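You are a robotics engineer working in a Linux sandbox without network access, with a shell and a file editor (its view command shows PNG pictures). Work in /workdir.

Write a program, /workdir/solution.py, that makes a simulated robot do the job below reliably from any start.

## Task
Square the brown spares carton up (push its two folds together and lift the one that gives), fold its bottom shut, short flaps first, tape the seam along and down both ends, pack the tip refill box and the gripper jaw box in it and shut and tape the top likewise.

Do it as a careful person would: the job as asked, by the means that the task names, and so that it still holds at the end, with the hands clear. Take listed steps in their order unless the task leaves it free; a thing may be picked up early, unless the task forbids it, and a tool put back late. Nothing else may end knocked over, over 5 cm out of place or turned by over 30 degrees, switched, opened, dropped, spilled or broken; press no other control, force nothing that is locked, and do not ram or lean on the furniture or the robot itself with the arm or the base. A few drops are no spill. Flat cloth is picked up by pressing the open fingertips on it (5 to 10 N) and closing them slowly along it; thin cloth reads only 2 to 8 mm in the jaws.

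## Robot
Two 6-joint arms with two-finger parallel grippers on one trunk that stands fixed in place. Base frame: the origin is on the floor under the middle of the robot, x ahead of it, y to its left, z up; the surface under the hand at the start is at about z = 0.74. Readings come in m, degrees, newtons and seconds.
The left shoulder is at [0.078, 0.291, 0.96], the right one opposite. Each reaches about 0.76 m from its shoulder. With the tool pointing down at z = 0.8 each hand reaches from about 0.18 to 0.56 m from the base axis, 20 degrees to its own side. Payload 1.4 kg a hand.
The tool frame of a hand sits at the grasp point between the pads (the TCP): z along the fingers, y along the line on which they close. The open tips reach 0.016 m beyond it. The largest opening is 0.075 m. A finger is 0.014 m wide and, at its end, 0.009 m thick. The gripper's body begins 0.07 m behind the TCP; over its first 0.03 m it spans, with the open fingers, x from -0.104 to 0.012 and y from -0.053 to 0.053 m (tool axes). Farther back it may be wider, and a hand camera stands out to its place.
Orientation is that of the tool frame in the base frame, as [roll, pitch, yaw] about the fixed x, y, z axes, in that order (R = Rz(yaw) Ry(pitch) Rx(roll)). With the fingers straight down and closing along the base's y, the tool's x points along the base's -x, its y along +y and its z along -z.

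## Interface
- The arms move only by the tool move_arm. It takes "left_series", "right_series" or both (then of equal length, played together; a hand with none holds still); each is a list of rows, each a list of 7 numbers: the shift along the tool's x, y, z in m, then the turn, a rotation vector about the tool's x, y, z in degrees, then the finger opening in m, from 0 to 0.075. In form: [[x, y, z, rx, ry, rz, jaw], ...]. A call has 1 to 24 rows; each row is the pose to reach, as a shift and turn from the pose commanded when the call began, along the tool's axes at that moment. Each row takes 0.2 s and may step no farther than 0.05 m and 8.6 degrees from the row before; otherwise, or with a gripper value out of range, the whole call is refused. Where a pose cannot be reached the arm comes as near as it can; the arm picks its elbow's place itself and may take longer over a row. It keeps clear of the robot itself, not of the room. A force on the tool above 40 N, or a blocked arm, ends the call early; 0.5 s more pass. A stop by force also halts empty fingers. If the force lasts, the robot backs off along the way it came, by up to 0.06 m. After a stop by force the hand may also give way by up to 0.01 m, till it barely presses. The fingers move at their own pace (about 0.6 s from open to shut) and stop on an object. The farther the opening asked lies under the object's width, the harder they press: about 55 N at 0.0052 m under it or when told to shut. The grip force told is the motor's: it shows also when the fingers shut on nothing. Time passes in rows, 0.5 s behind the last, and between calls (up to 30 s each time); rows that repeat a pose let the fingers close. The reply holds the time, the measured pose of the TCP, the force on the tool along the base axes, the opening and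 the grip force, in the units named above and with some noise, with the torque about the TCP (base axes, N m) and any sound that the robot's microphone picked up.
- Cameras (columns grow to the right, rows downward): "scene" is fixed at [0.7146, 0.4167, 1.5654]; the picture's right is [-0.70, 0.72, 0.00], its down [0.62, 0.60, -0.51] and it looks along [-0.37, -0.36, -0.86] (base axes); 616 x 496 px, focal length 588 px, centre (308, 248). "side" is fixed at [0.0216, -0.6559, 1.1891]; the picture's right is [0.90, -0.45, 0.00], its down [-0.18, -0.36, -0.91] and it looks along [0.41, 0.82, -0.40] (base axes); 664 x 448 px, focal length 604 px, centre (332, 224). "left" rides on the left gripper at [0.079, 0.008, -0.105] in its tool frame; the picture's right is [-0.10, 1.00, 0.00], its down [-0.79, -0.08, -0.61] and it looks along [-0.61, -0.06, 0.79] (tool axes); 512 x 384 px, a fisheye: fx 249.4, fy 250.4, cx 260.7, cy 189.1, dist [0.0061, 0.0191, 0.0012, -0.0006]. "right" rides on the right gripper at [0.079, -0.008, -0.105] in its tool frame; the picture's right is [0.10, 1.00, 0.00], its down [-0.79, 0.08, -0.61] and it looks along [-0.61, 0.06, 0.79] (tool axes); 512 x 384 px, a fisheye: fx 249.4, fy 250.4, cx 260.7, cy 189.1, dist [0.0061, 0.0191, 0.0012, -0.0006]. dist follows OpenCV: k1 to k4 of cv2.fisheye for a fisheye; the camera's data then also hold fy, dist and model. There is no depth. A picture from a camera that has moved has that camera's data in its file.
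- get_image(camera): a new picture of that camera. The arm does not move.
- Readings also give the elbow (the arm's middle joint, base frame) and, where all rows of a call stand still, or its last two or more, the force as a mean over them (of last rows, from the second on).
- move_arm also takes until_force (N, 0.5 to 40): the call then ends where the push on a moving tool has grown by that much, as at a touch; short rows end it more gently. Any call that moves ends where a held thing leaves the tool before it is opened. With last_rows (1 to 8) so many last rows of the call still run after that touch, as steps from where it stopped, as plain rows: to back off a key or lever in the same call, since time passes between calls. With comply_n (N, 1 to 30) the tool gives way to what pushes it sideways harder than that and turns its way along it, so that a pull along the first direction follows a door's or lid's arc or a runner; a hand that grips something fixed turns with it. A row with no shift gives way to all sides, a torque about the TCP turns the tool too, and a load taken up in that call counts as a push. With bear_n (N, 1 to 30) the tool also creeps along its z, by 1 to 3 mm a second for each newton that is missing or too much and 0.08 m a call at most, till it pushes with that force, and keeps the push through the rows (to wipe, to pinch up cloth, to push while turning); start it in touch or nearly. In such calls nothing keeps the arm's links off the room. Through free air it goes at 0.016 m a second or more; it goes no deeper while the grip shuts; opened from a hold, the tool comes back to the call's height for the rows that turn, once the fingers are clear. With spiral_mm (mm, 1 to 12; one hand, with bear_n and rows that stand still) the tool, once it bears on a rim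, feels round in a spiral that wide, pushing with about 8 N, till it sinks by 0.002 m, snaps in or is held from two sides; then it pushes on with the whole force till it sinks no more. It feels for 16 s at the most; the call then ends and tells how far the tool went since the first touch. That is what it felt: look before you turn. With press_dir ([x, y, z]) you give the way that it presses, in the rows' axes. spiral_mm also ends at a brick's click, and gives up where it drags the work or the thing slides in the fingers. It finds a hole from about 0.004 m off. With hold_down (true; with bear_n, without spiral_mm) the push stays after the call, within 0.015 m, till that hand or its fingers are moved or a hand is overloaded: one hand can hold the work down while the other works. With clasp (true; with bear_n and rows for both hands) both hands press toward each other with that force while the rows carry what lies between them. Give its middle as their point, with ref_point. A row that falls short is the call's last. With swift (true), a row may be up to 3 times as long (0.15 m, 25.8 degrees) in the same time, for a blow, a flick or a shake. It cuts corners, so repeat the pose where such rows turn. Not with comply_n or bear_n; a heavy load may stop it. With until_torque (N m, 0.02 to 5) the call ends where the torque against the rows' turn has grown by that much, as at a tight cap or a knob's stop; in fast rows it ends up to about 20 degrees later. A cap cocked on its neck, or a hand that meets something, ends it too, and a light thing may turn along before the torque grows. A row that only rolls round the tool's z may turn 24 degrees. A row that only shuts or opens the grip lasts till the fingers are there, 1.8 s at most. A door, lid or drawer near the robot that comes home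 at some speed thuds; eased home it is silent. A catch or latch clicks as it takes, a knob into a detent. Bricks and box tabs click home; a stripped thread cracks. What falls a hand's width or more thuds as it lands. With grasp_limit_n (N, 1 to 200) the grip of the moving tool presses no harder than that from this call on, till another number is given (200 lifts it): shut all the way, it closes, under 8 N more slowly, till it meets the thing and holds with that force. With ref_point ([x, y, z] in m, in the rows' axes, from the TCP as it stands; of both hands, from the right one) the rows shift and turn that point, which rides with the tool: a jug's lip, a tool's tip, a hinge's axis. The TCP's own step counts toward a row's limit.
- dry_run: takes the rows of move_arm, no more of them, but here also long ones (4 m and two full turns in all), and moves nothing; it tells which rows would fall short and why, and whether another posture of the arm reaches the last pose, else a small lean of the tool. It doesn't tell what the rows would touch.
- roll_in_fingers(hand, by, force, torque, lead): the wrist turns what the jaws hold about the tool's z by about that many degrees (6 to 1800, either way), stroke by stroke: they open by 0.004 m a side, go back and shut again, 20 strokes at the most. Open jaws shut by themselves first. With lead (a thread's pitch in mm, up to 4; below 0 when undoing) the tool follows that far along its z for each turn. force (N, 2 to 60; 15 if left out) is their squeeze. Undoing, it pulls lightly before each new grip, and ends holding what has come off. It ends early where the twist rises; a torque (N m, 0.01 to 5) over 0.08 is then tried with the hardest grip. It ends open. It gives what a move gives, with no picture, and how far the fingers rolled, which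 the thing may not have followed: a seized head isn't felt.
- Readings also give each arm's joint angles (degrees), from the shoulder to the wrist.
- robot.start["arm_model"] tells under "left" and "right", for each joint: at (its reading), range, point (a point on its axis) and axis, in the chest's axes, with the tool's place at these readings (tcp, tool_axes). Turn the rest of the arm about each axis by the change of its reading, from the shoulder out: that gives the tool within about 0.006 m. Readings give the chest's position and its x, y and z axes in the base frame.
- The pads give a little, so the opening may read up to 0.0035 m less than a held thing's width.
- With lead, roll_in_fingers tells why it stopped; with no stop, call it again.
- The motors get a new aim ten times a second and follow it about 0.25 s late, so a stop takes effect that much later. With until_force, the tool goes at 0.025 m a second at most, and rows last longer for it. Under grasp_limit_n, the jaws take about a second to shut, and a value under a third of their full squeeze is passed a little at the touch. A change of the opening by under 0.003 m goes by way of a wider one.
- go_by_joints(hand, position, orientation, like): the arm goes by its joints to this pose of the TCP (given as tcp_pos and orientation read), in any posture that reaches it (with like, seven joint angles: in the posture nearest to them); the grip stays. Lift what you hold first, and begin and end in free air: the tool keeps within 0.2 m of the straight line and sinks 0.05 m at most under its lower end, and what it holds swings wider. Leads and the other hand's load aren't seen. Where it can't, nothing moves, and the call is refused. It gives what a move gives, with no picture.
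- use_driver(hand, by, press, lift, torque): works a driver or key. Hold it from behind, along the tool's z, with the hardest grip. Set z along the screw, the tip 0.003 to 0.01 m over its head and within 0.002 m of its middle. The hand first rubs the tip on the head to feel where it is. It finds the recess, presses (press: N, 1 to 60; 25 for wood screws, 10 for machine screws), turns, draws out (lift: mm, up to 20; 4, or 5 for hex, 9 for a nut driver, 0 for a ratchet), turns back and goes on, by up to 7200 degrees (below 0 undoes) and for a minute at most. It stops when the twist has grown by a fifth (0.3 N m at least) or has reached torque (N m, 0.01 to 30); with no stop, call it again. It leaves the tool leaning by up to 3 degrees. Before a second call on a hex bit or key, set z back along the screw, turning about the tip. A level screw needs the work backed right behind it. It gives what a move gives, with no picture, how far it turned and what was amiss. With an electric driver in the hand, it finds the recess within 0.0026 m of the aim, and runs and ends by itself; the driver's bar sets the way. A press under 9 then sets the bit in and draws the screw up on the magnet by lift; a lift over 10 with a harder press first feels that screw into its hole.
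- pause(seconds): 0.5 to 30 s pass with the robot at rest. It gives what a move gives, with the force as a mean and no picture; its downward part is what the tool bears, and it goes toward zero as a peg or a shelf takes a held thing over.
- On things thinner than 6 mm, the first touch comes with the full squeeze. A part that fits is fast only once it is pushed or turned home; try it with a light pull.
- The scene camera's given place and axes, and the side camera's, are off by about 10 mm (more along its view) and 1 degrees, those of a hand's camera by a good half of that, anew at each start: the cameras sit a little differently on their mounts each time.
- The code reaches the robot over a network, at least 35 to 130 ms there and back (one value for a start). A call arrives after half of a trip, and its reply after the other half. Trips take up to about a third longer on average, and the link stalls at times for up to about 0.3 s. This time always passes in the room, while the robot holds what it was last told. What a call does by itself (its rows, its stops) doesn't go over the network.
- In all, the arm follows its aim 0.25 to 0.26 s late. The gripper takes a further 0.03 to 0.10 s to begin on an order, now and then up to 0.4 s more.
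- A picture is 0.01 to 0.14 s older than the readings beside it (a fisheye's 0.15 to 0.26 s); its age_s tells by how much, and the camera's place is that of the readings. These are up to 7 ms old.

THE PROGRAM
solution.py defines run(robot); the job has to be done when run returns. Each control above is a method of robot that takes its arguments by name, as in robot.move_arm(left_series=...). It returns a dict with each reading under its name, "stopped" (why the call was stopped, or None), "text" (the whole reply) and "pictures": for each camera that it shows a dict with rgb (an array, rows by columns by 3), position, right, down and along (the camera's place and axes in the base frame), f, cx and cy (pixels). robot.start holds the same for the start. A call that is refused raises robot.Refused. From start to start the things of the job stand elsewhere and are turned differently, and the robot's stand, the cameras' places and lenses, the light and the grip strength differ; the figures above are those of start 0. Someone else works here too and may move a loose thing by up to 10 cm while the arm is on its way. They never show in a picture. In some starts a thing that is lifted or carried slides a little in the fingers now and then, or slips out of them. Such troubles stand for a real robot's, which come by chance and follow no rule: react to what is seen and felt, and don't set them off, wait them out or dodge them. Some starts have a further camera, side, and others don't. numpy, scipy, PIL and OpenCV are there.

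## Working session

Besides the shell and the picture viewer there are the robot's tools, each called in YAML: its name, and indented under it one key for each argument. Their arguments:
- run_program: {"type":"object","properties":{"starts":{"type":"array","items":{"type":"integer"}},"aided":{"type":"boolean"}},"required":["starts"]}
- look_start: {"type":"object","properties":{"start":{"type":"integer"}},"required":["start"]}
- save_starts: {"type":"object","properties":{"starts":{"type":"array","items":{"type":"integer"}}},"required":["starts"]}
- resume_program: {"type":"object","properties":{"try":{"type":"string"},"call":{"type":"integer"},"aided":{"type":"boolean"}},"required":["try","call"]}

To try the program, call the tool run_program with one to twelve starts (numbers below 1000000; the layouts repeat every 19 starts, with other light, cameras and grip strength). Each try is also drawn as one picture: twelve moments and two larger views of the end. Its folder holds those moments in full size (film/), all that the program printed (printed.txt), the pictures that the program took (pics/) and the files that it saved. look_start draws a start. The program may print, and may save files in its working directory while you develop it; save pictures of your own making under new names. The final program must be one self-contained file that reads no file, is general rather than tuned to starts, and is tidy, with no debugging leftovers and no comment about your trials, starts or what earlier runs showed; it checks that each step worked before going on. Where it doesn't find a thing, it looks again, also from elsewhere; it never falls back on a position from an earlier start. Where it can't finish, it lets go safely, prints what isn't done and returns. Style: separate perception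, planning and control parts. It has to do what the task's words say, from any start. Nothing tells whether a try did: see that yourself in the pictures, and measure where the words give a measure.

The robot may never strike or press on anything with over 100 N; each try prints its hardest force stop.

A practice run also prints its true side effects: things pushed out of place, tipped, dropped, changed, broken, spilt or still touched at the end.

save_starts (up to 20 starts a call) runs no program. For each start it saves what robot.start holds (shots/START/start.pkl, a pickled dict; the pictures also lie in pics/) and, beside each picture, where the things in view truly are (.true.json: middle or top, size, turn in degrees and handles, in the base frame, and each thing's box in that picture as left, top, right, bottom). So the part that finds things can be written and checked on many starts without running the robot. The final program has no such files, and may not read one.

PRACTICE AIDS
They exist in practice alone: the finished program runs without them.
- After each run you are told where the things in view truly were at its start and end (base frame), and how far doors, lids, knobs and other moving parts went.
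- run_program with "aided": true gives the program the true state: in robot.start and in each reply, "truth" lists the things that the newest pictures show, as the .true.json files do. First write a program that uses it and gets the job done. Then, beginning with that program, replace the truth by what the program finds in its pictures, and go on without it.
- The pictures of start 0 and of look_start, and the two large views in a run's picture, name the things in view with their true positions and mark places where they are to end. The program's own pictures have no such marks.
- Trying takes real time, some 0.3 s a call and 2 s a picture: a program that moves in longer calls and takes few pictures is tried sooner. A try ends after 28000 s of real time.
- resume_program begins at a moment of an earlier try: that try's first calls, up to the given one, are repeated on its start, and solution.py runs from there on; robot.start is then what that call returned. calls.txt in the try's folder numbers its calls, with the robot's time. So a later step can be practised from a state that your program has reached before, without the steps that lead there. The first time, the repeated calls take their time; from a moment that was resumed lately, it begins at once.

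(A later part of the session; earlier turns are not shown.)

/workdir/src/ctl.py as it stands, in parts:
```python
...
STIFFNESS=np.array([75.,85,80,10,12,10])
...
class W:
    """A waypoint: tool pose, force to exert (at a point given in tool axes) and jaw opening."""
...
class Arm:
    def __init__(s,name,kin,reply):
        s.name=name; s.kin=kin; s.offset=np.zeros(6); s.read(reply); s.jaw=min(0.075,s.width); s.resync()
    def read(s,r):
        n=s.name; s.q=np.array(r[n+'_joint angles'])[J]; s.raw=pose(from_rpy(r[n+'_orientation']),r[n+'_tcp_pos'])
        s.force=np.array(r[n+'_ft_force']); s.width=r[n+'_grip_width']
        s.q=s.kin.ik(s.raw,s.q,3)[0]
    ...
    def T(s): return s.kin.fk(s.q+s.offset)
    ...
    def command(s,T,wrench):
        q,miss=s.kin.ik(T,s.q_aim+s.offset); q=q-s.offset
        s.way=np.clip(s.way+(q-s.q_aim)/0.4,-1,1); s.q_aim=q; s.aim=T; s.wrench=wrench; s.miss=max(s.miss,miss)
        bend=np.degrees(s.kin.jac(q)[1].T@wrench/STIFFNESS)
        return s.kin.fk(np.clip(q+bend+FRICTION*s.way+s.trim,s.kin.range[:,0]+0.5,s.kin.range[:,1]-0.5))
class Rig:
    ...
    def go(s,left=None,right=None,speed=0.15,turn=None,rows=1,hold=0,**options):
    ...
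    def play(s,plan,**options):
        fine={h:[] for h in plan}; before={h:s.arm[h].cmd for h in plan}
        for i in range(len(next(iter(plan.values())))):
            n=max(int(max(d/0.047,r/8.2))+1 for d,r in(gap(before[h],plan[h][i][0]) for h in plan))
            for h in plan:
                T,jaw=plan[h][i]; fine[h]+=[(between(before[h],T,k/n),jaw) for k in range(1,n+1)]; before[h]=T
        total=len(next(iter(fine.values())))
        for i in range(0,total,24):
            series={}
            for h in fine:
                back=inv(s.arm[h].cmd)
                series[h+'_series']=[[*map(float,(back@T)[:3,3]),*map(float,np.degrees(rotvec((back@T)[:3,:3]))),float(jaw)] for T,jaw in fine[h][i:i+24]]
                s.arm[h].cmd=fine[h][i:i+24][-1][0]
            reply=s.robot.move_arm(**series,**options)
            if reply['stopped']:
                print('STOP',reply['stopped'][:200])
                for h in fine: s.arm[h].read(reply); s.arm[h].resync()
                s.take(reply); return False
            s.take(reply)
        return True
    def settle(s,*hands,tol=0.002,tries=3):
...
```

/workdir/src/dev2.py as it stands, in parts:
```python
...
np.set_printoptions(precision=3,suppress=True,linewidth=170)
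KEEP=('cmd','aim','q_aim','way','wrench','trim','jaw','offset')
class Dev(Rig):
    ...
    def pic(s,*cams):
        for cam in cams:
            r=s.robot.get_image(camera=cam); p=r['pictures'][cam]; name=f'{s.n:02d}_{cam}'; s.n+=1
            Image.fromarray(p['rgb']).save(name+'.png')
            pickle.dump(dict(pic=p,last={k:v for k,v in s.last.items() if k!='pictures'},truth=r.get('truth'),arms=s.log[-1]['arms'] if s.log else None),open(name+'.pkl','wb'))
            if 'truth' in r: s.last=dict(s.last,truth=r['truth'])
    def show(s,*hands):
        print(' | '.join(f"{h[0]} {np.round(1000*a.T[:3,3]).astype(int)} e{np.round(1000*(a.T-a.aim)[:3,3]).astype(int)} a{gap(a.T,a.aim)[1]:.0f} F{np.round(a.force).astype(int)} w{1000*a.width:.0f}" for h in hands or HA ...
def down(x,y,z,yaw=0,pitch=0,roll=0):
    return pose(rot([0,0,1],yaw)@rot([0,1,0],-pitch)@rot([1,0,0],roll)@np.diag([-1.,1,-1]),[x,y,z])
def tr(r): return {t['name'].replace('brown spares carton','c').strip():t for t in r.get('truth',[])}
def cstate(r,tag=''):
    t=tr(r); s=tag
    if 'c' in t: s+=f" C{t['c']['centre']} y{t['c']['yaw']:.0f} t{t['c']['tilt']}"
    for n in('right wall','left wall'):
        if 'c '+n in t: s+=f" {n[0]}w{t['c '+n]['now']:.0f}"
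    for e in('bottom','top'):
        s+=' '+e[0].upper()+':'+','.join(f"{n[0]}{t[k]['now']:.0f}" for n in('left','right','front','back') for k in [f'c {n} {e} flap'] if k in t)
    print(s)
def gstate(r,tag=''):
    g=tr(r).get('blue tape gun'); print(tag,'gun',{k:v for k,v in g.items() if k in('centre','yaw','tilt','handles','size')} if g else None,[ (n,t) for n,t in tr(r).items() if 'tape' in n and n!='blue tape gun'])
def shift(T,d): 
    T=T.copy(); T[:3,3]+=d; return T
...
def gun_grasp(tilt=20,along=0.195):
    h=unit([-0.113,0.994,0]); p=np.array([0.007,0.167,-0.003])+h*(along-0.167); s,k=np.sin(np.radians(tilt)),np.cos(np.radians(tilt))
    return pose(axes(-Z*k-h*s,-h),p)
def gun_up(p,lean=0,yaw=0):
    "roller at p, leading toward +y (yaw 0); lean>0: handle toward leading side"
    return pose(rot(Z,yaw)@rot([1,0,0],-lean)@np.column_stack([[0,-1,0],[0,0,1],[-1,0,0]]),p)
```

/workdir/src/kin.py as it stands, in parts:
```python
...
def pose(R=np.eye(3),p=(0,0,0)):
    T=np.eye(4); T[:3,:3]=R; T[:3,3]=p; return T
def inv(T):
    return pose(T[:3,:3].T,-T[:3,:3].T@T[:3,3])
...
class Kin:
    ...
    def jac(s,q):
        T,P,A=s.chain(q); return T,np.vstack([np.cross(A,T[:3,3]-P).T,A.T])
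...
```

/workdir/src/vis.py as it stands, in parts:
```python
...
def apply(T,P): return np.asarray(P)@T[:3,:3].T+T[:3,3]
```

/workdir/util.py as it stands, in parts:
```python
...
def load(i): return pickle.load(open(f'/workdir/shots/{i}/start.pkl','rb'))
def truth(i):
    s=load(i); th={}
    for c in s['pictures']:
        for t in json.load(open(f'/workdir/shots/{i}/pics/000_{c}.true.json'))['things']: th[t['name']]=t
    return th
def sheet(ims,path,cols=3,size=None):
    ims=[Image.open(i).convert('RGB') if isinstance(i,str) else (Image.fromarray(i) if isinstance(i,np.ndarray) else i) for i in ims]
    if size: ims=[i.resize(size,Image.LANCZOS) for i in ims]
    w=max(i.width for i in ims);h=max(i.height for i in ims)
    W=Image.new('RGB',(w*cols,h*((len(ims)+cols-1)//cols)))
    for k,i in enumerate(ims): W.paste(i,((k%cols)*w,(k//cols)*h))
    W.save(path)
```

```bash
cd /workdir; cat exp2_sq.py; echo ------; cat exp5.py; echo -----; cat mock.py; echo ----; cat sh.py lg.py util.py mk.sh
```

```text
def run(robot):
    d=Dev(robot)
    def trial(name,fl,fr):
        t=tr(d.last); c=np.array(t['c']['centre']); c[2]=0.74; a=np.radians(t['c']['yaw'])
        u=np.array([np.cos(a),np.sin(a),0]); v=np.cross(Z,u)
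        def H(f,sg,du,z):
            tilt,mode=f; s,k=np.sin(np.radians(tilt)),np.cos(np.radians(tilt))
            return tip(c+u*du+Z*z,sg*u*s-Z*k,{'side':-v,'cam':sg*u,'back':-sg*u}[mode])
        L=lambda du,z:H(fl,1,du,z); R=lambda du,z:H(fr,-1,du,z)
        d.go(W(L(-0.13,0.03),jaw=0),W(R(0.27,0.03),jaw=0)); d.show()
        d.go(W(L(-0.13,0),-4*Z),W(R(0.27,0),-4*Z),speed=0.05)
        zl=(d.arm['left'].T-L(0,0))[2,3]; zr=(d.arm['right'].T-R(0,0))[2,3]; print('touch',round(zl,4),round(zr,4))
        d.go(W(L(-0.10,zl),-3*Z+3*u),W(R(0.24,zr),-3*Z-3*u),speed=0.03)
        ul=(d.arm['left'].T-L(0,0))[:3,3]@u; ur=(d.arm['right'].T-R(0,0))[:3,3]@u; print('meet',round(ul,4),round(ur,4))
        out=[]
        for N,z in((12,0.0),(12,0.025),(20,0.03),(28,0.03)):
            d.go(W(L(ul,zl),N*u-3*Z),W(R(ur,zr+z),-N*u+(N*z/0.35+1 if z else -1)*Z),speed=0.03)
            t=tr(d.last); w=t['c left wall']['now'] if 'c left wall' in t else t['c right wall']['now']
            out.append((round(d.last['right_ft_force'][1]),w,t['c']['tilt']))
            if w>5: break
        print(name,out); d.show()
        d.pic('right','left')
        if w>5: return True
        d.go(W(L(ul,zl),8*u),W(R(ur,zr+0.003),-8*u),speed=0.05)
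        d.go(L(-0.13,0.01),R(0.27,0.01),speed=0.05)
    for n,fl,fr in[('a',(20,'cam'),(45,'side')),('b',(15,'side'),(30,'side')),('c',(45,'side'),(55,'side'))]:
        if trial(n,fl,fr): break
    d.pic('scene','side')
------
def run(robot):
    d=Dev(robot); t=tr(robot.start); G=pose(p=np.array(t['blue tape gun']['centre'])+[-0.031,-0.147,0]); g=gun_grasp()
    d.go(down(0.36,-0.03,0.90,yaw=-80,pitch=15),W(shift(G@g,0.08*Z),jaw=0.05)); d.go(right=G@g,speed=0.08); d.settle('right'); d.show('right')
    d.go(right=W(jaw=0.0),rows=5); d.show('right'); d.pic('right')
    d.go(right=shift(G@g,0.15*Z),speed=0.1); d.show('right'); d.pic('scene'); gstate(d.last)
    U=lambda y,z,lean=20: gun_up([0.42,y,0.7525+z],lean)@g
    d.go(right=[shift(G@g,[0.03,-0.05,0.25]),U(-0.42,0.06)]); d.show('right'); d.pic('scene','left'); gstate(d.last)
    d.go(right=W(U(-0.42,0),-4*Z,at=inv(g)[:3,3]),speed=0.04); d.show('right')
    for y in(-0.37,-0.32,-0.27):
        d.go(right=W(U(y,0),-4*Z,at=inv(g)[:3,3]),speed=0.04); d.show('right'); gstate(d.last)
    d.pic('scene','left')
    d.go(right=U(-0.27,0.05),speed=0.04); d.show('right'); d.pic('scene','left'); gstate(d.last)
-----
import sys,os,runpy,copy; sys.path.insert(0,'/workdir/src')
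from kin import *; from util import *
class Mock:
    class Refused(Exception): pass
    def __init__(s,i):
        s.start=load(i); s.start['truth']=list(truth(i).values()); s.cur=dict(s.start); s.n=0
        s.k={h:Kin(s.start['arm_model'][h],np.array(s.start['chest position'])) for h in('left','right')}
        s.cmd={h:pose(from_rpy(s.start[h+'_orientation']),s.start[h+'_tcp_pos']) for h in s.k}
    def move_arm(s,**kw):
        s.cur=dict(s.cur,pictures={}); s.n+=1
        for h in s.k:
            rows=kw.get(h+'_series')
            if not rows: continue
            q=np.array(s.cur[h+'_joint angles'])[J]; P=np.eye(4); worst=0
            for r in rows:
                D=pose(Rot.from_rotvec(r[3:6],degrees=True).as_matrix(),r[:3]); E=inv(P)@D; P=D
                if np.linalg.norm(E[:3,3])>0.05 or np.degrees(np.linalg.norm(rotvec(E[:3,:3])))>8.6: print('MOCK row too long',s.n)
                q,e=s.k[h].ik(s.cmd[h]@D,q); worst=max(worst,e)
            if worst>2e-3: print('MOCK unreachable',s.n,h,round(worst,3),q.round())
            s.cmd[h]=T=s.cmd[h]@D
            s.cur.update({h+'_tcp_pos':list(T[:3,3]),h+'_orientation':list(rpy(T[:3,:3])),h+'_joint angles':list(np.insert(q,2,0)),h+'_grip_width':r[6]})
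        s.cur['t']+=0.5+0.2*len(rows or kw['left_series']); return s.cur
    def get_image(s,camera): return dict(s.cur,pictures={camera:s.start['pictures'][camera]})
    def pause(s,seconds): return s.cur
os.makedirs('/tmp/mock',exist_ok=True); os.chdir('/tmp/mock')
m=Mock(int(sys.argv[1])); runpy.run_path('/workdir/solution.py')['run'](m); print('mock ok',m.n,m.cur['t'])
----
import sys,glob
from util import *
d=sorted(glob.glob('runs/*'))[-1] if len(sys.argv)<2 or sys.argv[1]=='-' else glob.glob('runs/'+sys.argv[1]+'*')[0]
f=sorted(glob.glob(d+'/[0-9][0-9]_*.png'))
if len(sys.argv)>2: f=[f[int(i)] for i in sys.argv[2].split(',')]
print(d,len(f))
ims=[]
for p in f:
    im=Image.open(p).convert('RGB'); im=im.resize((512,int(512*im.height/im.width)),Image.LANCZOS); ImageDraw.Draw(im).text((5,5),p.split('/')[-1],fill='red'); ims.append(im)
sheet(ims,'tmp/a.png',2 if len(f) in(2,4) else min(3,len(f)) if len(f)<10 else 4)
import sys,glob,pickle; sys.path.insert(0,'src')
from kin import *
d=sorted(glob.glob('runs/*'))[-1] if sys.argv[1]=='-' else glob.glob('runs/'+sys.argv[1]+'*')[0]
L=pickle.load(open(d+'/log.pkl','rb'))
for i,e in list(enumerate(L))[int(sys.argv[2]):int(sys.argv[3])]:
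    s=f"{i} t{e['t']:.0f}"
    for h in('left','right'):
        M=pose(from_rpy(e[h+'_orientation']),e[h+'_tcp_pos']);C=e['cmd'][h]
        s+=f" | {np.round(M[:3,3]*1000).astype(int)} e{np.round(1000*(M-C)[:3,3]).astype(int)} a{np.degrees(np.linalg.norm(rotvec(M[:3,:3]@C[:3,:3].T))):.0f} F{np.round(e[h+'_ft_force']).astype(int)}"
        if len(sys.argv)>4: s+=f" q{np.round(np.array(e[h+'_joint angles'])[J]).astype(int)}"
    print(s,[l[:260] for l in e['text'].split('\n') if not l.startswith(('left_','right_','chest','t:','left joints','right joints'))] or '')
import pickle,json,numpy as np,cv2
from PIL import Image, ImageDraw
def load(i): return pickle.load(open(f'/workdir/shots/{i}/start.pkl','rb'))
def truth(i):
    s=load(i); th={}
    for c in s['pictures']:
        for t in json.load(open(f'/workdir/shots/{i}/pics/000_{c}.true.json'))['things']: th[t['name']]=t
    return th
def sheet(ims,path,cols=3,size=None):
    ims=[Image.open(i).convert('RGB') if isinstance(i,str) else (Image.fromarray(i) if isinstance(i,np.ndarray) else i) for i in ims]
    if size: ims=[i.resize(size,Image.LANCZOS) for i in ims]
    w=max(i.width for i in ims);h=max(i.height for i in ims)
    W=Image.new('RGB',(w*cols,h*((len(ims)+cols-1)//cols)))
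    for k,i in enumerate(ims): W.paste(i,((k%cols)*w,(k//cols)*h))
    W.save(path)
#!/bin/bash
cd /workdir; cat src/kin.py src/vis.py src/ctl.py src/dev2.py "$@" > solution.py
```

View /workdir/start0/pics/000_scene.png

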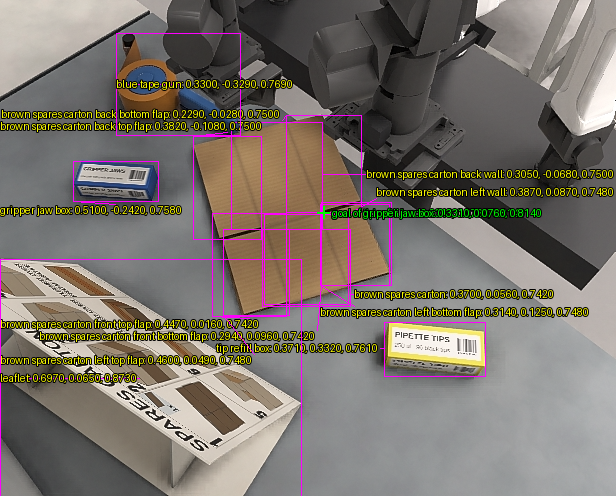

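View /workdir/start0/pics/000_side.png

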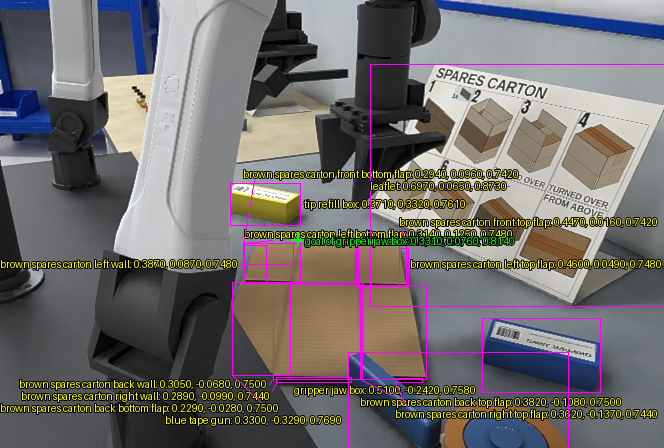

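```bash
cd /workdir; python3 -c "
from util import *
for k,v in truth(1).items(): print(k,v)
s=load(1); print([k for k in s])
import pickle
L=pickle.load(open('runs/012_start1/log.pkl','rb'))
for e in L[:6]: print(e['stopped'], [k for k in e if k not in s], e['text'][-600:]); print('--')
"; python3 sh.py 012
```

```text
brown spares carton {'name': 'brown spares carton', 'centre': [0.455, 0.088, 0.742], 'size': [0.21, 0.101, 0.004], 'yaw': -106.0, 'tilt': 0, 'foot_top_z': [0.74, 0.743], 'box': [247, 328, 310, 344]}
tip refill box {'name': 'tip refill box', 'centre': [0.516, 0.347, 0.761], 'size': [0.135, 0.052, 0.042], 'yaw': 1.0, 'tilt': 0, 'foot_top_z': [0.74, 0.782], 'box': [138, 340, 268, 405]}
brown spares carton inside {'name': 'brown spares carton inside', 'top': [0.412, 0.1, 0.813], 'size': [0.198, 0.128], 'yaw': -106.0}
gripper jaw box {'name': 'gripper jaw box', 'centre': [0.578, -0.242, 0.758], 'size': [0.125, 0.05, 0.036], 'yaw': -132.0, 'tilt': 0, 'foot_top_z': [0.74, 0.776], 'box': [267, 230, 332, 261]}
blue tape gun {'name': 'blue tape gun', 'centre': [0.38, -0.329, 0.769], 'size': [0.307, 0.125, 0.058], 'yaw': -82.0, 'tilt': 0, 'foot_top_z': [0.74, 0.798], 'handles': [[0.35, -0.239, 0.769]], 'box': [371, 213, 424, 262]}
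brown spares carton right wall {'name': 'brown spares carton right wall', 'centre': [0.407, -0.081, 0.744], 'moves': 'turns', 'axis': [-0.96, 0.27, 0.0], 'pivot': [0.426, -0.013, 0.743], 'now': 2.0, 'shut_open': [90.0, 0.0]}
brown spares carton right bottom flap {'name': 'brown spares carton right bottom flap', 'centre': [0.328, -0.058, 0.744], 'handles': [[0.308, -0.029, 0.743]], 'moves': 'turns', 'axis': [0.27, 0.96, -0.03], 'pivot': [0.362, -0.068, 0.744], 'now': -0.0, 'shut_open': [90.0, 0.0], 'box': [414, 281, 441, 304]}
brown spares carton right top flap {'name': 'brown spares carton right top flap', 'centre': [0.486, -0.103, 0.744], 'handles': [[0.513, -0.111, 0.744]], 'moves': 'turns', 'axis': [-0.27, -0.96, 0.03], 'pivot': [0.452, -0.094, 0.744], 'now': -0.0, 'shut_open': [90.0, 0.0]}
brown spares carton back wall {'name': 'brown spares carton back wall', 'centre': [0.417, -0.047, 0.751], 'moves': 'turns', 'axis': [-0.96, 0.27, 0.0], 'pivot': [0.388, -0.148, 0.749], 'now': 178.0, 'shut_open': [90.0, 0.0], 'box': [300, 262, 410, 305]}
brown spares carton back bottom flap {'name': 'brown spares carton back bottom flap', 'centre': [0.334, -0.023, 0.751], 'handles': [[0.298, -0.049, 0.751]], 'moves': 'turns', 'axis': [-0.27, -0.96, 0.0], 'pivot': [0.368, -0.033, 0.751], 'now': 0.0, 'shut_open': [90.0, 0.0], 'box': [358, 270, 446, 313]}
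brown spares carton left bottom flap {'name': 'brown spares carton left bottom flap', 'centre': [0.385, 0.144, 0.748], 'handles': [[0.353, 0.13, 0.749]], 'moves': 'turns', 'axis': [-0.27, -0.96, 0.03], 'pivot': [0.419, 0.134, 0.748], 'now': 0.0, 'shut_open': [90.0, 0.0], 'box': [307, 305, 396, 350]}
['stopped', 'text', 't', 'left_tcp_pos', 'left_orientation', 'left_ft_force', 'left_moment', 'left_grip_width', 'left_finger_force', 'left_joint angles', 'left_elbow', 'right_tcp_pos', 'right_orientation', 'right_ft_force', 'right_moment', 'right_grip_width', 'right_finger_force', 'right_joint angles', 'right_elbow', 'chest position', 'chest axes', 'pictures', 'arm_model']
None ['arms', 'mem', 'cmd', "left joints allow a turn about the tool's z of", "right joints allow a turn about the tool's z of", 'truth'] , 0.0, 73.2, 57.5, 81.3, -31.5]
left_elbow: [0.1786, 0.1693, 1.1736]
right_tcp_pos: [0.3523, -0.2827, 0.8441]
right_orientation: [-179.9, -20.1, -84.0]
right_ft_force: [-0.1, 0.3, 0.8]
right_moment: [-0.02, 0.01, -0.04]
right_grip_width: 0.05
right_finger_force: 0.1
right_joint angles: [22.2, 19.6, 0.0, 120.6, 45.5, 109.3, -72.9]
right_elbow: [0.1603, -0.2579, 1.2073]
left joints allow a turn about the tool's z of: [10.0, -30.0]
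right joints allow a turn about the tool's z of: [200.0, -40.0]
chest position: [-0.0001, 0.0001, 0.96]
chest axes: [[1.0, 0.0, 0.0], [0.0, 1.0, 0.0], [0.0, 0.0, 1.0]]
--
None ['arms', 'mem', 'cmd', "right joints allow a turn about the tool's z of", 'truth'] width: 0.075
left_finger_force: 0.1
left_joint angles: [47.9, 36.7, 0.0, 72.9, 58.5, 81.3, -32.1]
left_elbow: [0.1785, 0.1657, 1.171]
right_tcp_pos: [0.349, -0.285, 0.7658]
right_orientation: [179.1, -20.6, -82.1]
right_ft_force: [-0.5, -1.1, 0.4]
right_moment: [-0.03, 0.02, -0.04]
right_grip_width: 0.05
right_finger_force: 0.1
right_joint angles: [22.3, 32.1, 0.0, 125.6, 28.6, 109.7, -74.3]
right_elbow: [0.208, -0.2398, 1.1835]
right joints allow a turn about the tool's z of: [200.0, -40.0]
chest position: [-0.0001, 0.0001, 0.96]
chest axes: [[1.0, 0.0, 0.0], [0.0, 1.0, 0.0], [0.0, 0.0, 1.0]]
--
None ['arms', 'mem', 'cmd', 'right hand out of reach, approached as far as the arm can', "right joints allow a turn about the tool's z of", 'truth'] _pos: [0.3546, -0.2815, 0.7641]
right_orientation: [-179.6, -19.9, -83.1]
right_ft_force: [-1.0, -0.5, 0.0]
right_moment: [-0.02, 0.01, 0.0]
right_grip_width: 0.05
right_finger_force: 0.1
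right_joint angles: [22.3, 32.5, 0.0, 125.0, 27.6, 109.3, -73.7]
right_elbow: [0.2106, -0.2386, 1.1832]
right hand out of reach, approached as far as the arm can: row 1 (row 1: the arm would meet the other arm; short by 0.004 m and 1.0 degrees)
right joints allow a turn about the tool's z of: [200.0, -40.0]
chest position: [-0.0001, 0.0001, 0.96]
chest axes: [[1.0, 0.0, 0.0], [0.0, 1.0, 0.0], [0.0, 0.0, 1.0]]
--
None ['arms', 'mem', 'cmd', 'right hand out of reach, approached as far as the arm can', "right joints allow a turn about the tool's z of", 'truth'] pos: [0.3542, -0.2811, 0.7639]
right_orientation: [-179.4, -19.7, -83.6]
right_ft_force: [-0.1, -1.2, 0.7]
right_moment: [-0.01, 0.01, 0.02]
right_grip_width: 0.05
right_finger_force: 0.0
right_joint angles: [22.3, 32.5, 0.0, 125.0, 27.5, 109.1, -73.3]
right_elbow: [0.2106, -0.2386, 1.1832]
right hand out of reach, approached as far as the arm can: row 1 (row 1: the arm would meet the other arm; short by 0.007 m and 2.0 degrees)
right joints allow a turn about the tool's z of: [200.0, -40.0]
chest position: [-0.0001, 0.0001, 0.96]
chest axes: [[1.0, 0.0, 0.0], [0.0, 1.0, 0.0], [0.0, 0.0, 1.0]]
--
None ['arms', 'mem', 'cmd', "right joints allow a turn about the tool's z of", 'truth'] h: 0.075
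left_finger_force: 0.1
left_joint angles: [47.9, 36.7, 0.0, 72.8, 58.5, 81.3, -32.1]
left_elbow: [0.1785, 0.1657, 1.171]
right_tcp_pos: [0.3543, -0.2811, 0.7639]
right_orientation: [-179.4, -19.7, -83.6]
right_ft_force: [-0.2, -2.1, 0.8]
right_moment: [-0.02, -0.01, 0.02]
right_grip_width: 0.05
right_finger_force: 0.0
right_joint angles: [22.3, 32.5, 0.0, 125.0, 27.5, 109.0, -73.3]
right_elbow: [0.2106, -0.2386, 1.1832]
right joints allow a turn about the tool's z of: [200.0, -40.0]
chest position: [-0.0001, 0.0001, 0.96]
chest axes: [[1.0, 0.0, 0.0], [0.0, 1.0, 0.0], [0.0, 0.0, 1.0]]
--
None ['arms', 'mem', 'cmd', 'left_mean force', 'right_mean force', "right joints allow a turn about the tool's z of", 'truth'] angles: [47.9, 36.7, 0.0, 72.8, 58.5, 81.2, -32.1]
left_elbow: [0.1785, 0.1657, 1.171]
right_tcp_pos: [0.3548, -0.2803, 0.7639]
right_orientation: [-179.3, -19.7, -84.1]
right_ft_force: [-0.7, -1.5, 1.0]
right_mean force: [-1.22, -0.74, 1.03]
right_moment: [-0.11, -0.09, -0.02]
right_grip_width: 0.0216
right_finger_force: 50.7
right_joint angles: [22.4, 32.7, 0.0, 124.7, 27.7, 109.1, -72.8]
right_elbow: [0.2121, -0.2391, 1.1834]
right joints allow a turn about the tool's z of: [200.0, -40.0]
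chest position: [-0.0001, 0.0001, 0.96]
chest axes: [[1.0, 0.0, 0.0], [0.0, 1.0, 0.0], [0.0, 0.0, 1.0]]
--
runs/012_start1 8
```

```bash
cd /workdir; python3 - <<'E'
s=open('src/ctl.py').read()
s=s.replace("""            if reply['stopped']:
                print('STOP',reply['stopped'][:200])""","""            if reply['stopped'] or 'out of reach' in reply['text']:
                print('STOP',(reply['stopped'] or '')[:200])""")
open('src/ctl.py','w').write(s)
E
cat > exp5.py <<'E'
def run(robot):
    d=Dev(robot); t=tr(robot.start); G=pose(p=np.array(t['blue tape gun']['centre'])+[-0.031,-0.147,0]); g=gun_grasp()
    d.go(down(0.30,0.2,0.98,yaw=0,pitch=0),W(shift(G@g,0.08*Z),jaw=0.05)); d.go(right=G@g,speed=0.08); d.settle('right'); d.show('right')
    d.go(right=W(jaw=0.0),rows=5); d.show('right')
    d.go(right=shift(G@g,0.15*Z),speed=0.1); d.show('right'); d.pic('right','scene'); gstate(d.last)
    U=lambda y,z,lean=20: gun_up([0.42,y,0.7525+z],lean)@g
    d.go(right=[shift(G@g,[0.03,-0.05,0.25]),U(-0.42,0.06)]); d.show('right')
    d.go(left=down(0.50,-0.05,0.86,yaw=-90,pitch=35)); d.pic('scene','left'); gstate(d.last)
    d.go(right=W(U(-0.42,0),-4*Z,at=inv(g)[:3,3]),speed=0.04); d.show('right')
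    for y in(-0.37,-0.32,-0.27):
        d.go(right=W(U(y,0),-4*Z,at=inv(g)[:3,3]),speed=0.04); d.show('right'); gstate(d.last)
    d.pic('scene','left')
    d.go(right=U(-0.27,0.05),speed=0.04); d.show('right'); d.pic('scene','left'); gstate(d.last)
E
./mk.sh exp5.py; python3 mock.py 1 | tail -22
```

```text
r [ 356 -278  772] e[3 3 6] a2 F[ 0 -1  0] w50
r [ 356 -278  772] e[3 3 6] a2 F[ 0 -1  0] w0
r [ 351 -280  923] e[-1  1  7] a2 F[ 0 -1  0] w0
 gun {'centre': [0.38, -0.329, 0.769], 'size': [0.307, 0.125, 0.058], 'yaw': -82.0, 'tilt': 0, 'handles': [[0.35, -0.239, 0.769]]} []
r [ 421 -360  996] e[-2 -3 -1] a2 F[ 0 -1  0] w0
 gun {'centre': [0.38, -0.329, 0.769], 'size': [0.307, 0.125, 0.058], 'yaw': -82.0, 'tilt': 0, 'handles': [[0.35, -0.239, 0.769]]} []
r [ 402 -356  897] e[-21   1 -40] a8 F[ 0 -1  0] w0
r [ 408 -306  904] e[-15   1 -33] a7 F[ 0 -1  0] w0
 gun {'centre': [0.38, -0.329, 0.769], 'size': [0.307, 0.125, 0.058], 'yaw': -82.0, 'tilt': 0, 'handles': [[0.35, -0.239, 0.769]]} []
r [ 411 -257  909] e[-12   0 -27] a6 F[ 0 -1  0] w0
 gun {'centre': [0.38, -0.329, 0.769], 'size': [0.307, 0.125, 0.058], 'yaw': -82.0, 'tilt': 0, 'handles': [[0.35, -0.239, 0.769]]} []
r [ 414 -208  913] e[ -9  -1 -24] a5 F[ 0 -1  0] w0
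 gun {'centre': [0.38, -0.329, 0.769], 'size': [0.307, 0.125, 0.058], 'yaw': -82.0, 'tilt': 0, 'handles': [[0.35, -0.239, 0.769]]} []
r [ 423 -207  997] e[ 0  0 10] a2 F[ 0 -1  0] w0
 gun {'centre': [0.38, -0.329, 0.769], 'size': [0.307, 0.125, 0.058], 'yaw': -82.0, 'tilt': 0, 'handles': [[0.35, -0.239, 0.769]]} []
mock ok 14 29.999999999999993
```

run_program:
  starts: [1]
  aided: true

```text
start 1: the program ran to its end; ended at 35 s after 21 calls; force stops 0; side effects: spares gun is still touched; picture: runs/013_start1/film.png
truly, at the start (base frame, m): brown spares carton middle [0.455, 0.088, 0.742], turned -106.0 degrees; tip refill box middle [0.516, 0.347, 0.761], turned 1.0 degrees; brown spares carton inside top [0.412, 0.1, 0.813], turned -106.0 degrees; gripper jaw box middle [0.578, -0.242, 0.758], turned -132.0 degrees; blue tape gun middle [0.38, -0.329, 0.769], turned -82.0 degrees; brown spares carton right wall middle [0.407, -0.081, 0.744], turned to 2.0 degrees (shut 90.0, open 0.0); brown spares carton right bottom flap middle [0.328, -0.058, 0.744], turned to -0.0 degrees (shut 90.0, open 0.0); brown spares carton right top flap middle [0.486, -0.103, 0.744], turned to -0.0 degrees (shut 90.0, open 0.0); brown spares carton back wall middle [0.417, -0.047, 0.751], turned to 178.0 degrees (shut 90.0, open 0.0); brown spares carton back bottom flap middle [0.334, -0.023, 0.751], turned to 0.0 degrees (shut 90.0, open 0.0); brown spares carton left bottom flap middle [0.385, 0.144, 0.748], turned to 0.0 degrees (shut 90.0, open 0.0)
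truly, at the end (base frame, m): brown spares carton middle [0.455, 0.088, 0.742], turned -106.0 degrees; tip refill box middle [0.516, 0.347, 0.761], turned 1.0 degrees; brown spares carton inside top [0.412, 0.1, 0.813], turned -106.0 degrees; gripper jaw box middle [0.578, -0.242, 0.758], turned -132.0 degrees; blue tape gun middle [0.413, -0.252, 0.924], turned -97.0 degrees; brown spares carton back top flap middle [0.5, -0.071, 0.751], turned to 0.0 degrees (shut 90.0, open 0.0); brown spares carton right top flap middle [0.486, -0.103, 0.744], turned to -0.0 degrees (shut 90.0, open 0.0); brown spares carton back wall middle [0.417, -0.047, 0.751], turned to 178.0 degrees (shut 90.0, open 0.0); brown spares carton right wall middle [0.407, -0.081, 0.744], turned to 2.0 degrees (shut 90.0, open 0.0); brown spares carton front top flap middle [0.538, 0.064, 0.742], turned to 0.0 degrees (shut 90.0, open 0.0); brown spares carton left top flap middle [0.544, 0.099, 0.748], turned to 0.0 degrees (shut 90.0, open 0.0); brown spares carton back bottom flap middle [0.334, -0.023, 0.751], turned to 0.0 degrees (shut 90.0, open 0.0); brown spares carton right bottom flap middle [0.328, -0.058, 0.744], turned to -0.0 degrees (shut 90.0, open 0.0); brown spares carton left wall middle [0.464, 0.121, 0.748], turned to 2.0 degrees (shut 90.0, open 0.0); brown spares carton front bottom flap middle [0.372, 0.111, 0.742], turned to 0.0 degrees (shut 90.0, open 0.0); brown spares carton left bottom flap middle [0.385, 0.144, 0.748], turned to 0.0 degrees (shut 90.0, open 0.0)
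truly, parts that move: brown spares carton right wall turns from 90 (shut) to 0 (open) degrees: 2 at the start, 2 to 2 on the way, 2 at the end; brown spares carton right bottom flap turns from 90 (shut) to 0 (open) degrees: -0 at the start, -0 to -0 on the way, -0 at the end; brown spares carton right top flap turns from 90 (shut) to 0 (open) degrees: -0 at the start, -0 to -0 on the way, -0 at the end; brown spares carton back wall turns from 90 (shut) to 0 (open) degrees: 178 at the start, 178 to 178 on the way, 178 at the end; brown spares carton back bottom flap turns from 90 (shut) to 0 (open) degrees: 0 at the start, 0 to 0 on the way, 0 at the end; brown spares carton left bottom flap turns from 90 (shut) to 0 (open) degrees: 0 at the start, 0 to 0 on the way, 0 at the end; brown spares carton front bottom flap turns from 90 (shut) to 0 (open) degrees: 0 at the start, 0 to 0 on the way, 0 at the end; brown spares carton back top flap turns from 90 (shut) to 0 (open) degrees: 0 at the start, 0 to 0 on the way, 0 at the end
r [ 353 -280  765] e[ 0  1 -1] a1 F[ 0  0 -2] w50
r [ 353 -279  766] e[0 2 0] a1 F[ 1 -1  0] w22
r [ 350 -272  903] e[ -3   9 -13] a4 F[ 0  1 -5] w22
 gun {'centre': [0.372, -0.322, 0.903], 'size': [0.307, 0.125, 0.058], 'yaw': -84.0, 'tilt': 5, 'handles': [[0.345, -0.231, 0.91]]} []
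r [ 405 -353  961] e[-18   4 -36] a8 F[ 1  0 -2] w22
 gun {'centre': [0.404, -0.39, 0.92], 'size': [0.307, 0.125, 0.058], 'yaw': -105.0, 'tilt': 84, 'handles': [[0.414, -0.335, 0.998]]} []
r [ 425 -363  945] e[ 2 -6  8] a3 F[0 1 8] w22
r [ 424 -315  939] e[ 1 -8  3] a3 F[-1 -1  6] w22
 gun {'centre': [0.425, -0.357, 0.9], 'size': [0.307, 0.125, 0.058], 'yaw': -92.0, 'tilt': 90, 'handles': [[0.427, -0.294, 0.972]]} []
r [ 421 -266  937] e[-2 -9  0] a3 F[ 0 -2  5] w22
 gun {'centre': [0.422, -0.309, 0.899], 'size': [0.307, 0.125, 0.058], 'yaw': -92.0, 'tilt': 90, 'handles': [[0.425, -0.246, 0.97]]} []
r [ 421 -218  934] e[ -2 -11  -3] a3 F[-1 -1  6] w22
 gun {'centre': [0.421, -0.264, 0.899], 'size': [0.307, 0.125, 0.058], 'yaw': -92.0, 'tilt': 90, 'handles': [[0.424, -0.199, 0.969]]} []
r [ 415 -209  967] e[ -8  -2 -20] a3 F[ 1  0 -6] w22
 gun {'centre': [0.413, -0.252, 0.924], 'size': [0.307, 0.125, 0.058], 'yaw': -97.0, 'tilt': 87, 'handles': [[0.418, -0.192, 0.998]]} []
```

```bash
cd /workdir; python3 sh.py 013 0,2,3,4,5,6,7; python3 - <<'E'
import sys; sys.path.insert(0,'/workdir')
from util import *
d='runs/013_start1/'
ims=[]
for n in ('02_scene','04_scene','06_scene'):
    im=Image.open(d+n+'.png').crop((280,90,520,290)).resize((720,600),Image.LANCZOS); ims.append(im)
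for n in ('03_left','05_left','07_left'):
    im=Image.open(d+n+'.png').crop((130,0,430,250)).resize((720,600),Image.LANCZOS); ims.append(im)
sheet(ims,'tmp/a.png',3)
E
```

```text
runs/013_start1 7
```

View /workdir/tmp/a.png

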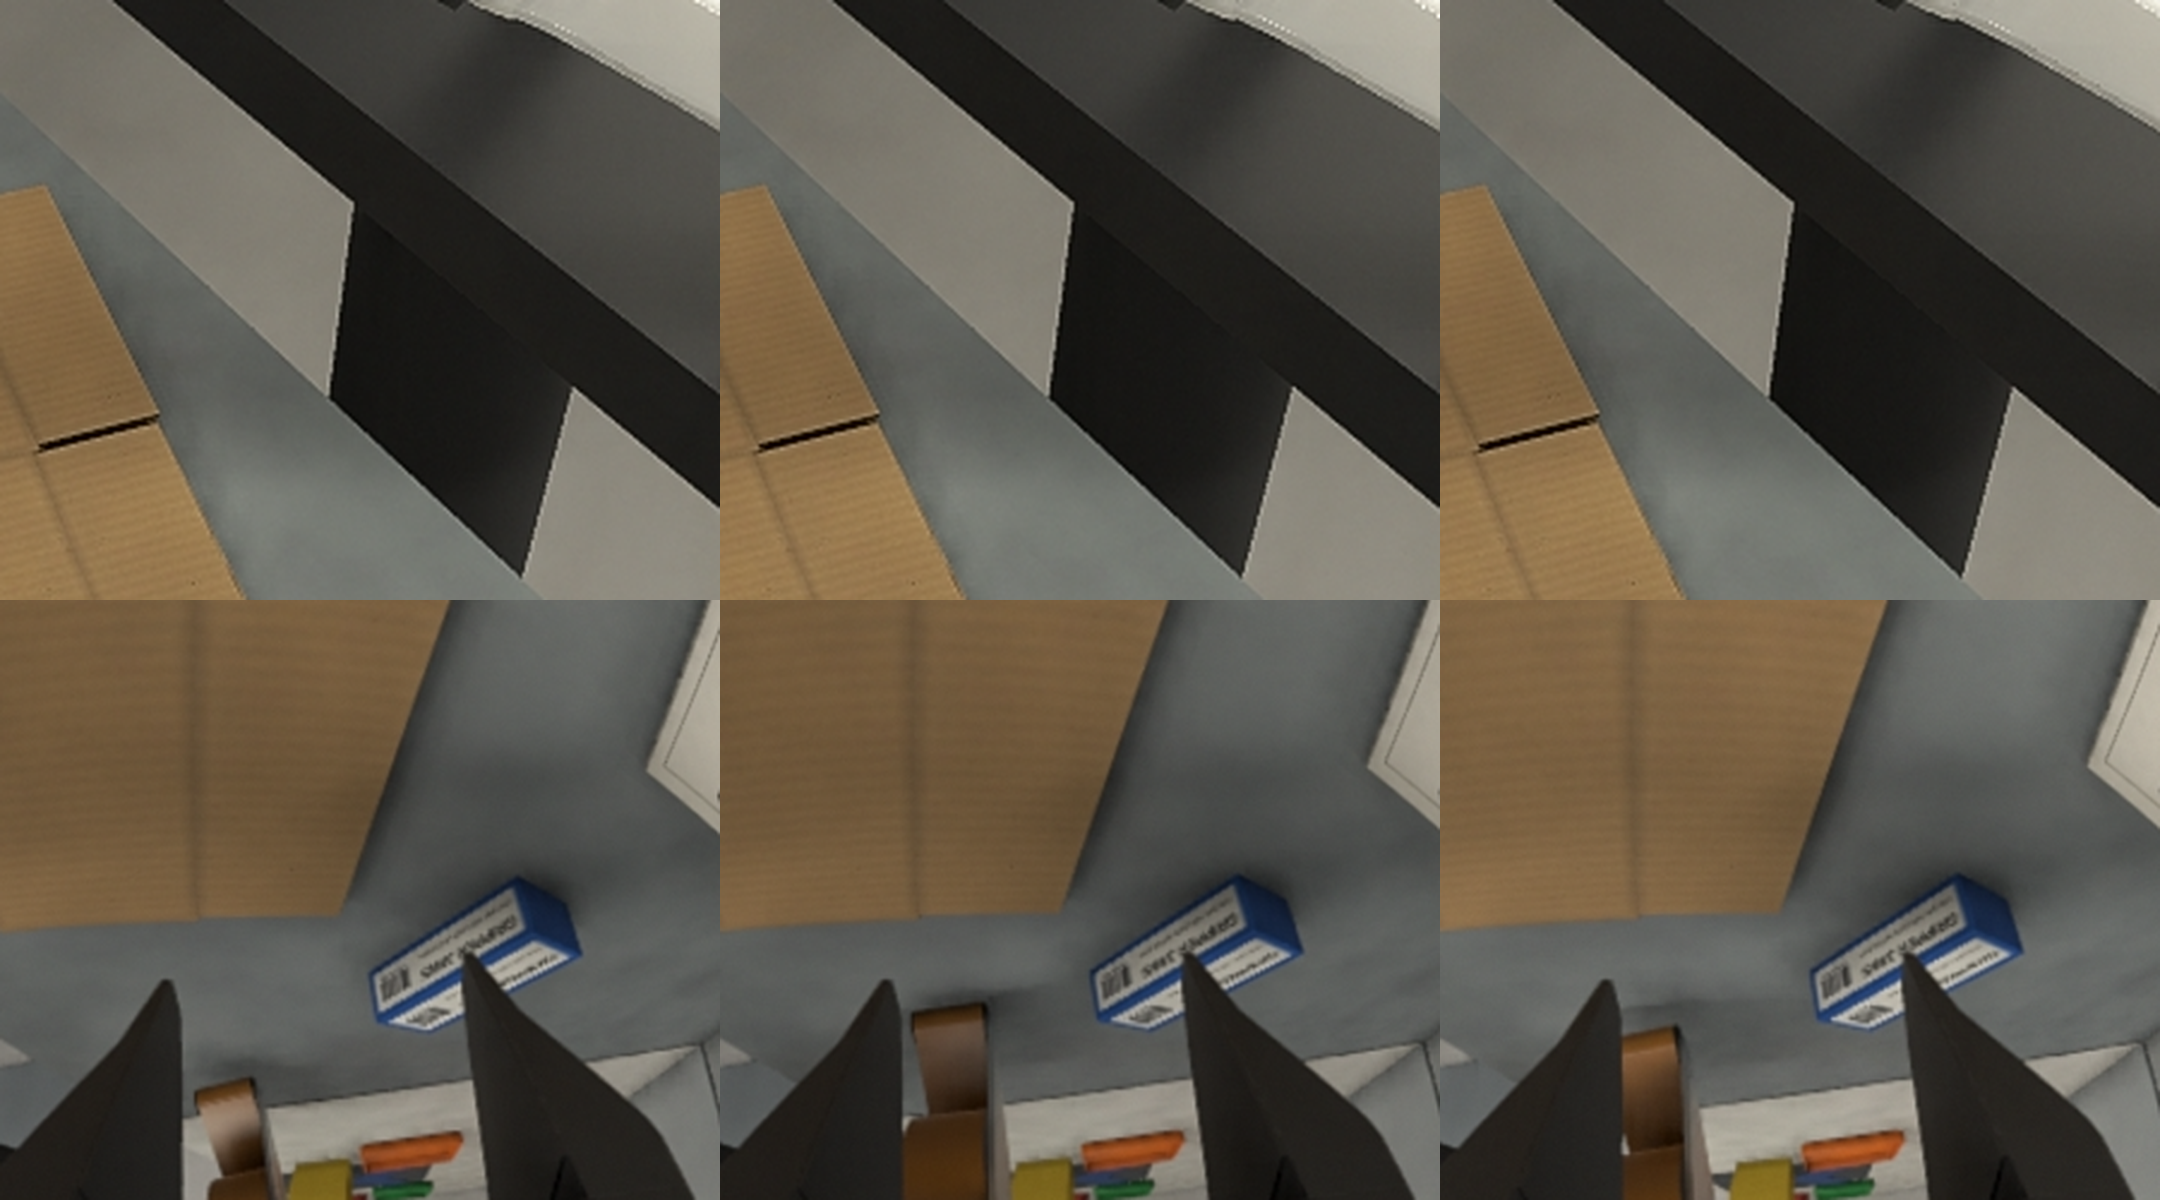

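```bash
cd /workdir; ls runs/013_start1 runs/013_start1/film; python3 - <<'E'
import sys; sys.path.insert(0,'/workdir')
from util import *
d='runs/013_start1/'
sheet([d+n+'.png' for n in ('00_right','02_scene','04_scene','06_scene')],'tmp/a.png',2)
E
```

```text
runs/013_start1:
00_right.pkl
00_right.png
01_scene.pkl
01_scene.png
02_scene.pkl
02_scene.png
03_left.pkl
03_left.png
04_scene.pkl
04_scene.png
05_left.pkl
05_left.png
06_scene.pkl
06_scene.png
07_left.pkl
07_left.png
calls.txt
film
film.png
log.pkl
pics
printed.txt
solution.py

runs/013_start1/film:
00_0s.png
01_6s.png
02_12s.png
03_12s.png
04_12s.png
05_18s.png
06_22s.png
07_28s.png
08_32s.png
09_32s.png
10_35s.png
11_35s.png
```

View /workdir/tmp/a.png

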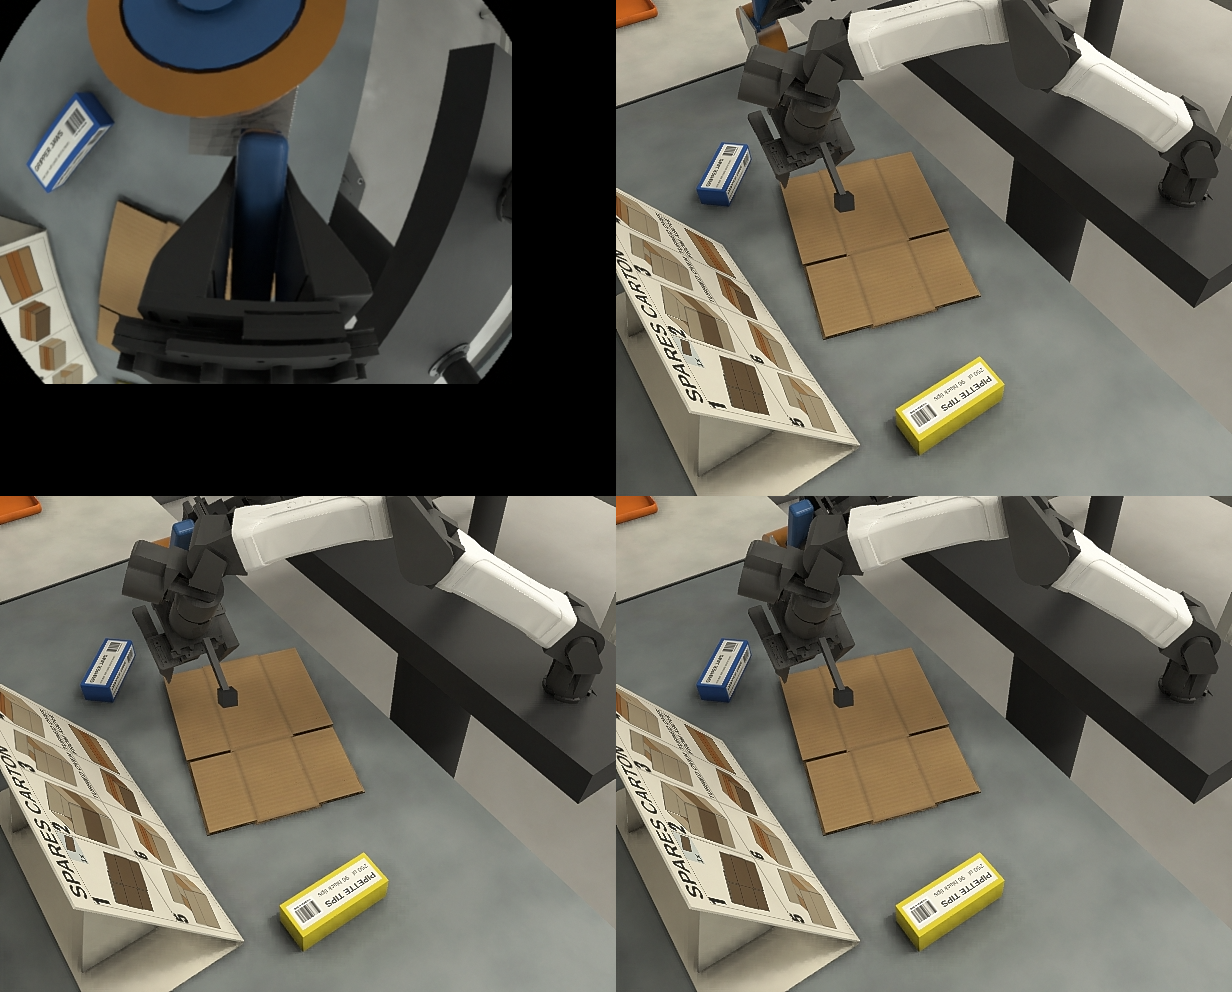

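View /workdir/runs/013_start1/film.png

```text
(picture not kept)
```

```bash
cd /workdir; cat runs/013_start1/calls.txt; python3 - <<'E'
import pickle,numpy as np
L=pickle.load(open('runs/013_start1/log.pkl','rb'))
for e in L: print(round(e['t'],1),e['right_ft_force'],e['right_moment'],e['right_tcp_pos'],e['right_orientation'],e.get('sound'))
E
```

```text
1 4.2 s move_arm
2 5.9 s move_arm
3 6.7 s move_arm
4 7.6 s move_arm
5 9.5 s move_arm
6 11.9 s move_arm
7 12.0 s get_image
8 12.4 s get_image
9 18.2 s move_arm
10 22.3 s move_arm
11 22.4 s get_image
12 23.0 s get_image
13 25.5 s move_arm
14 27.6 s move_arm
15 29.7 s move_arm
16 31.8 s move_arm
17 32.0 s get_image
18 32.6 s get_image
19 34.9 s move_arm
20 35.0 s get_image
21 35.4 s get_image
4.2 [-0.3, 0.3, 0.8] [-0.02, 0.01, -0.03] [0.3499, -0.2825, 0.8435] [179.9, -20.0, -84.0] None
5.9 [-0.6, -1.1, 0.4] [-0.02, 0.02, -0.03] [0.348, -0.2848, 0.7656] [178.9, -20.6, -82.2] None
6.7 [-0.6, -0.1, 1.1] [-0.03, 0.03, -0.02] [0.3555, -0.2799, 0.7643] [-179.2, -19.7, -83.9] None
7.6 [0.1, -0.2, -2.1] [0.02, -0.04, 0.02] [0.3529, -0.2798, 0.7651] [-179.9, -19.6, -84.2] None
9.5 [0.7, -1.3, 0.2] [-0.02, -0.05, 0.0] [0.3531, -0.2795, 0.7664] [-179.9, -19.6, -84.3] None
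11.9 [-0.3, 0.6, -4.9] [0.31, 0.08, 0.02] [0.3502, -0.2721, 0.9035] [179.6, -16.2, -84.5] None
18.2 [0.7, -0.5, -2.5] [0.23, -0.02, 0.02] [0.405, -0.3531, 0.9613] [-137.0, 53.0, -139.0] None
22.3 [0.3, -0.5, -2.8] [0.17, 0.01, 0.05] [0.4088, -0.3548, 0.9678] [-135.3, 55.0, -138.8] None
25.5 [-0.5, 0.8, 8.1] [-0.3, 0.41, -0.07] [0.425, -0.3629, 0.9449] [-122.1, 58.8, -129.3] None
27.6 [-0.6, -1.4, 5.7] [-0.59, 0.07, 0.04] [0.424, -0.315, 0.9395] [-121.9, 55.5, -128.2] None
29.7 [-0.1, -2.0, 4.9] [-0.58, -0.04, 0.07] [0.4214, -0.2656, 0.9373] [-122.6, 55.3, -129.2] None
31.8 [-1.1, -1.4, 5.8] [-0.56, -0.03, 0.04] [0.4208, -0.2179, 0.9342] [-122.5, 54.6, -129.4] None
34.9 [1.2, -0.2, -6.0] [0.23, -0.06, 0.03] [0.4148, -0.2088, 0.9671] [-129.4, 55.5, -134.0] None
```

```bash
cd /workdir; python3 - <<'E'
s=open('src/ctl.py').read()
s=s.replace("s.name=name; s.kin=kin; s.offset=np.zeros(6);","s.name=name; s.kin=kin; s.offset=np.zeros(6); s.load=(0,np.zeros(3));")
s=s.replace("        bend=np.degrees(s.kin.jac(q)[1].T@wrench/STIFFNESS)","        lift=np.array([0,0,s.load[0]]); wrench=wrench+np.r_[lift,np.cross(T[:3,:3]@s.load[1],lift)]\n        bend=np.degrees(s.kin.jac(q)[1].T@wrench/STIFFNESS)")
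open('src/ctl.py','w').write(s)
s=open('src/dev2.py').read()
s=s.replace("'jaw','offset')","'jaw','offset','load')")
open('src/dev2.py','w').write(s)
E
cat > exp5.py <<'E'
RESUME='013_start1'
def run(robot):
    d=Dev(robot); g=gun_grasp(); d.arm['right'].load=(4.3,apply(inv(g),[0.035,0.125,0])); at=inv(g)[:3,3]
    U=lambda y,z,lean=10: gun_up([0.42,y,0.7525+0.012+z],lean)@g
    d.go(down(0.25,0.35,1.0),[shift(d.arm['right'].aim,[0.03,0.05,0.12]),U(-0.12,0.04)]); d.show('right')
    d.go(right=W(U(-0.12,0),-6*Z,at=at),speed=0.04); d.show('right'); d.pic('scene')
    for y in(-0.08,-0.04,0.0):
        d.go(right=W(U(y,0),-6*Z,at=at),speed=0.04); d.show('right'); gstate(d.last)
    d.pic('scene')
    d.go(right=U(0,0.04),speed=0.04); d.show('right'); d.pic('scene'); gstate(d.last); cstate(d.last)
E
./mk.sh exp5.py; python3 mock.py 1 | grep -i -E "mock|reach"
```

```text
out of reach right 0.066 [ 47.   2. 124.  -6. 139.   6.]
mock ok 6 11.8
```

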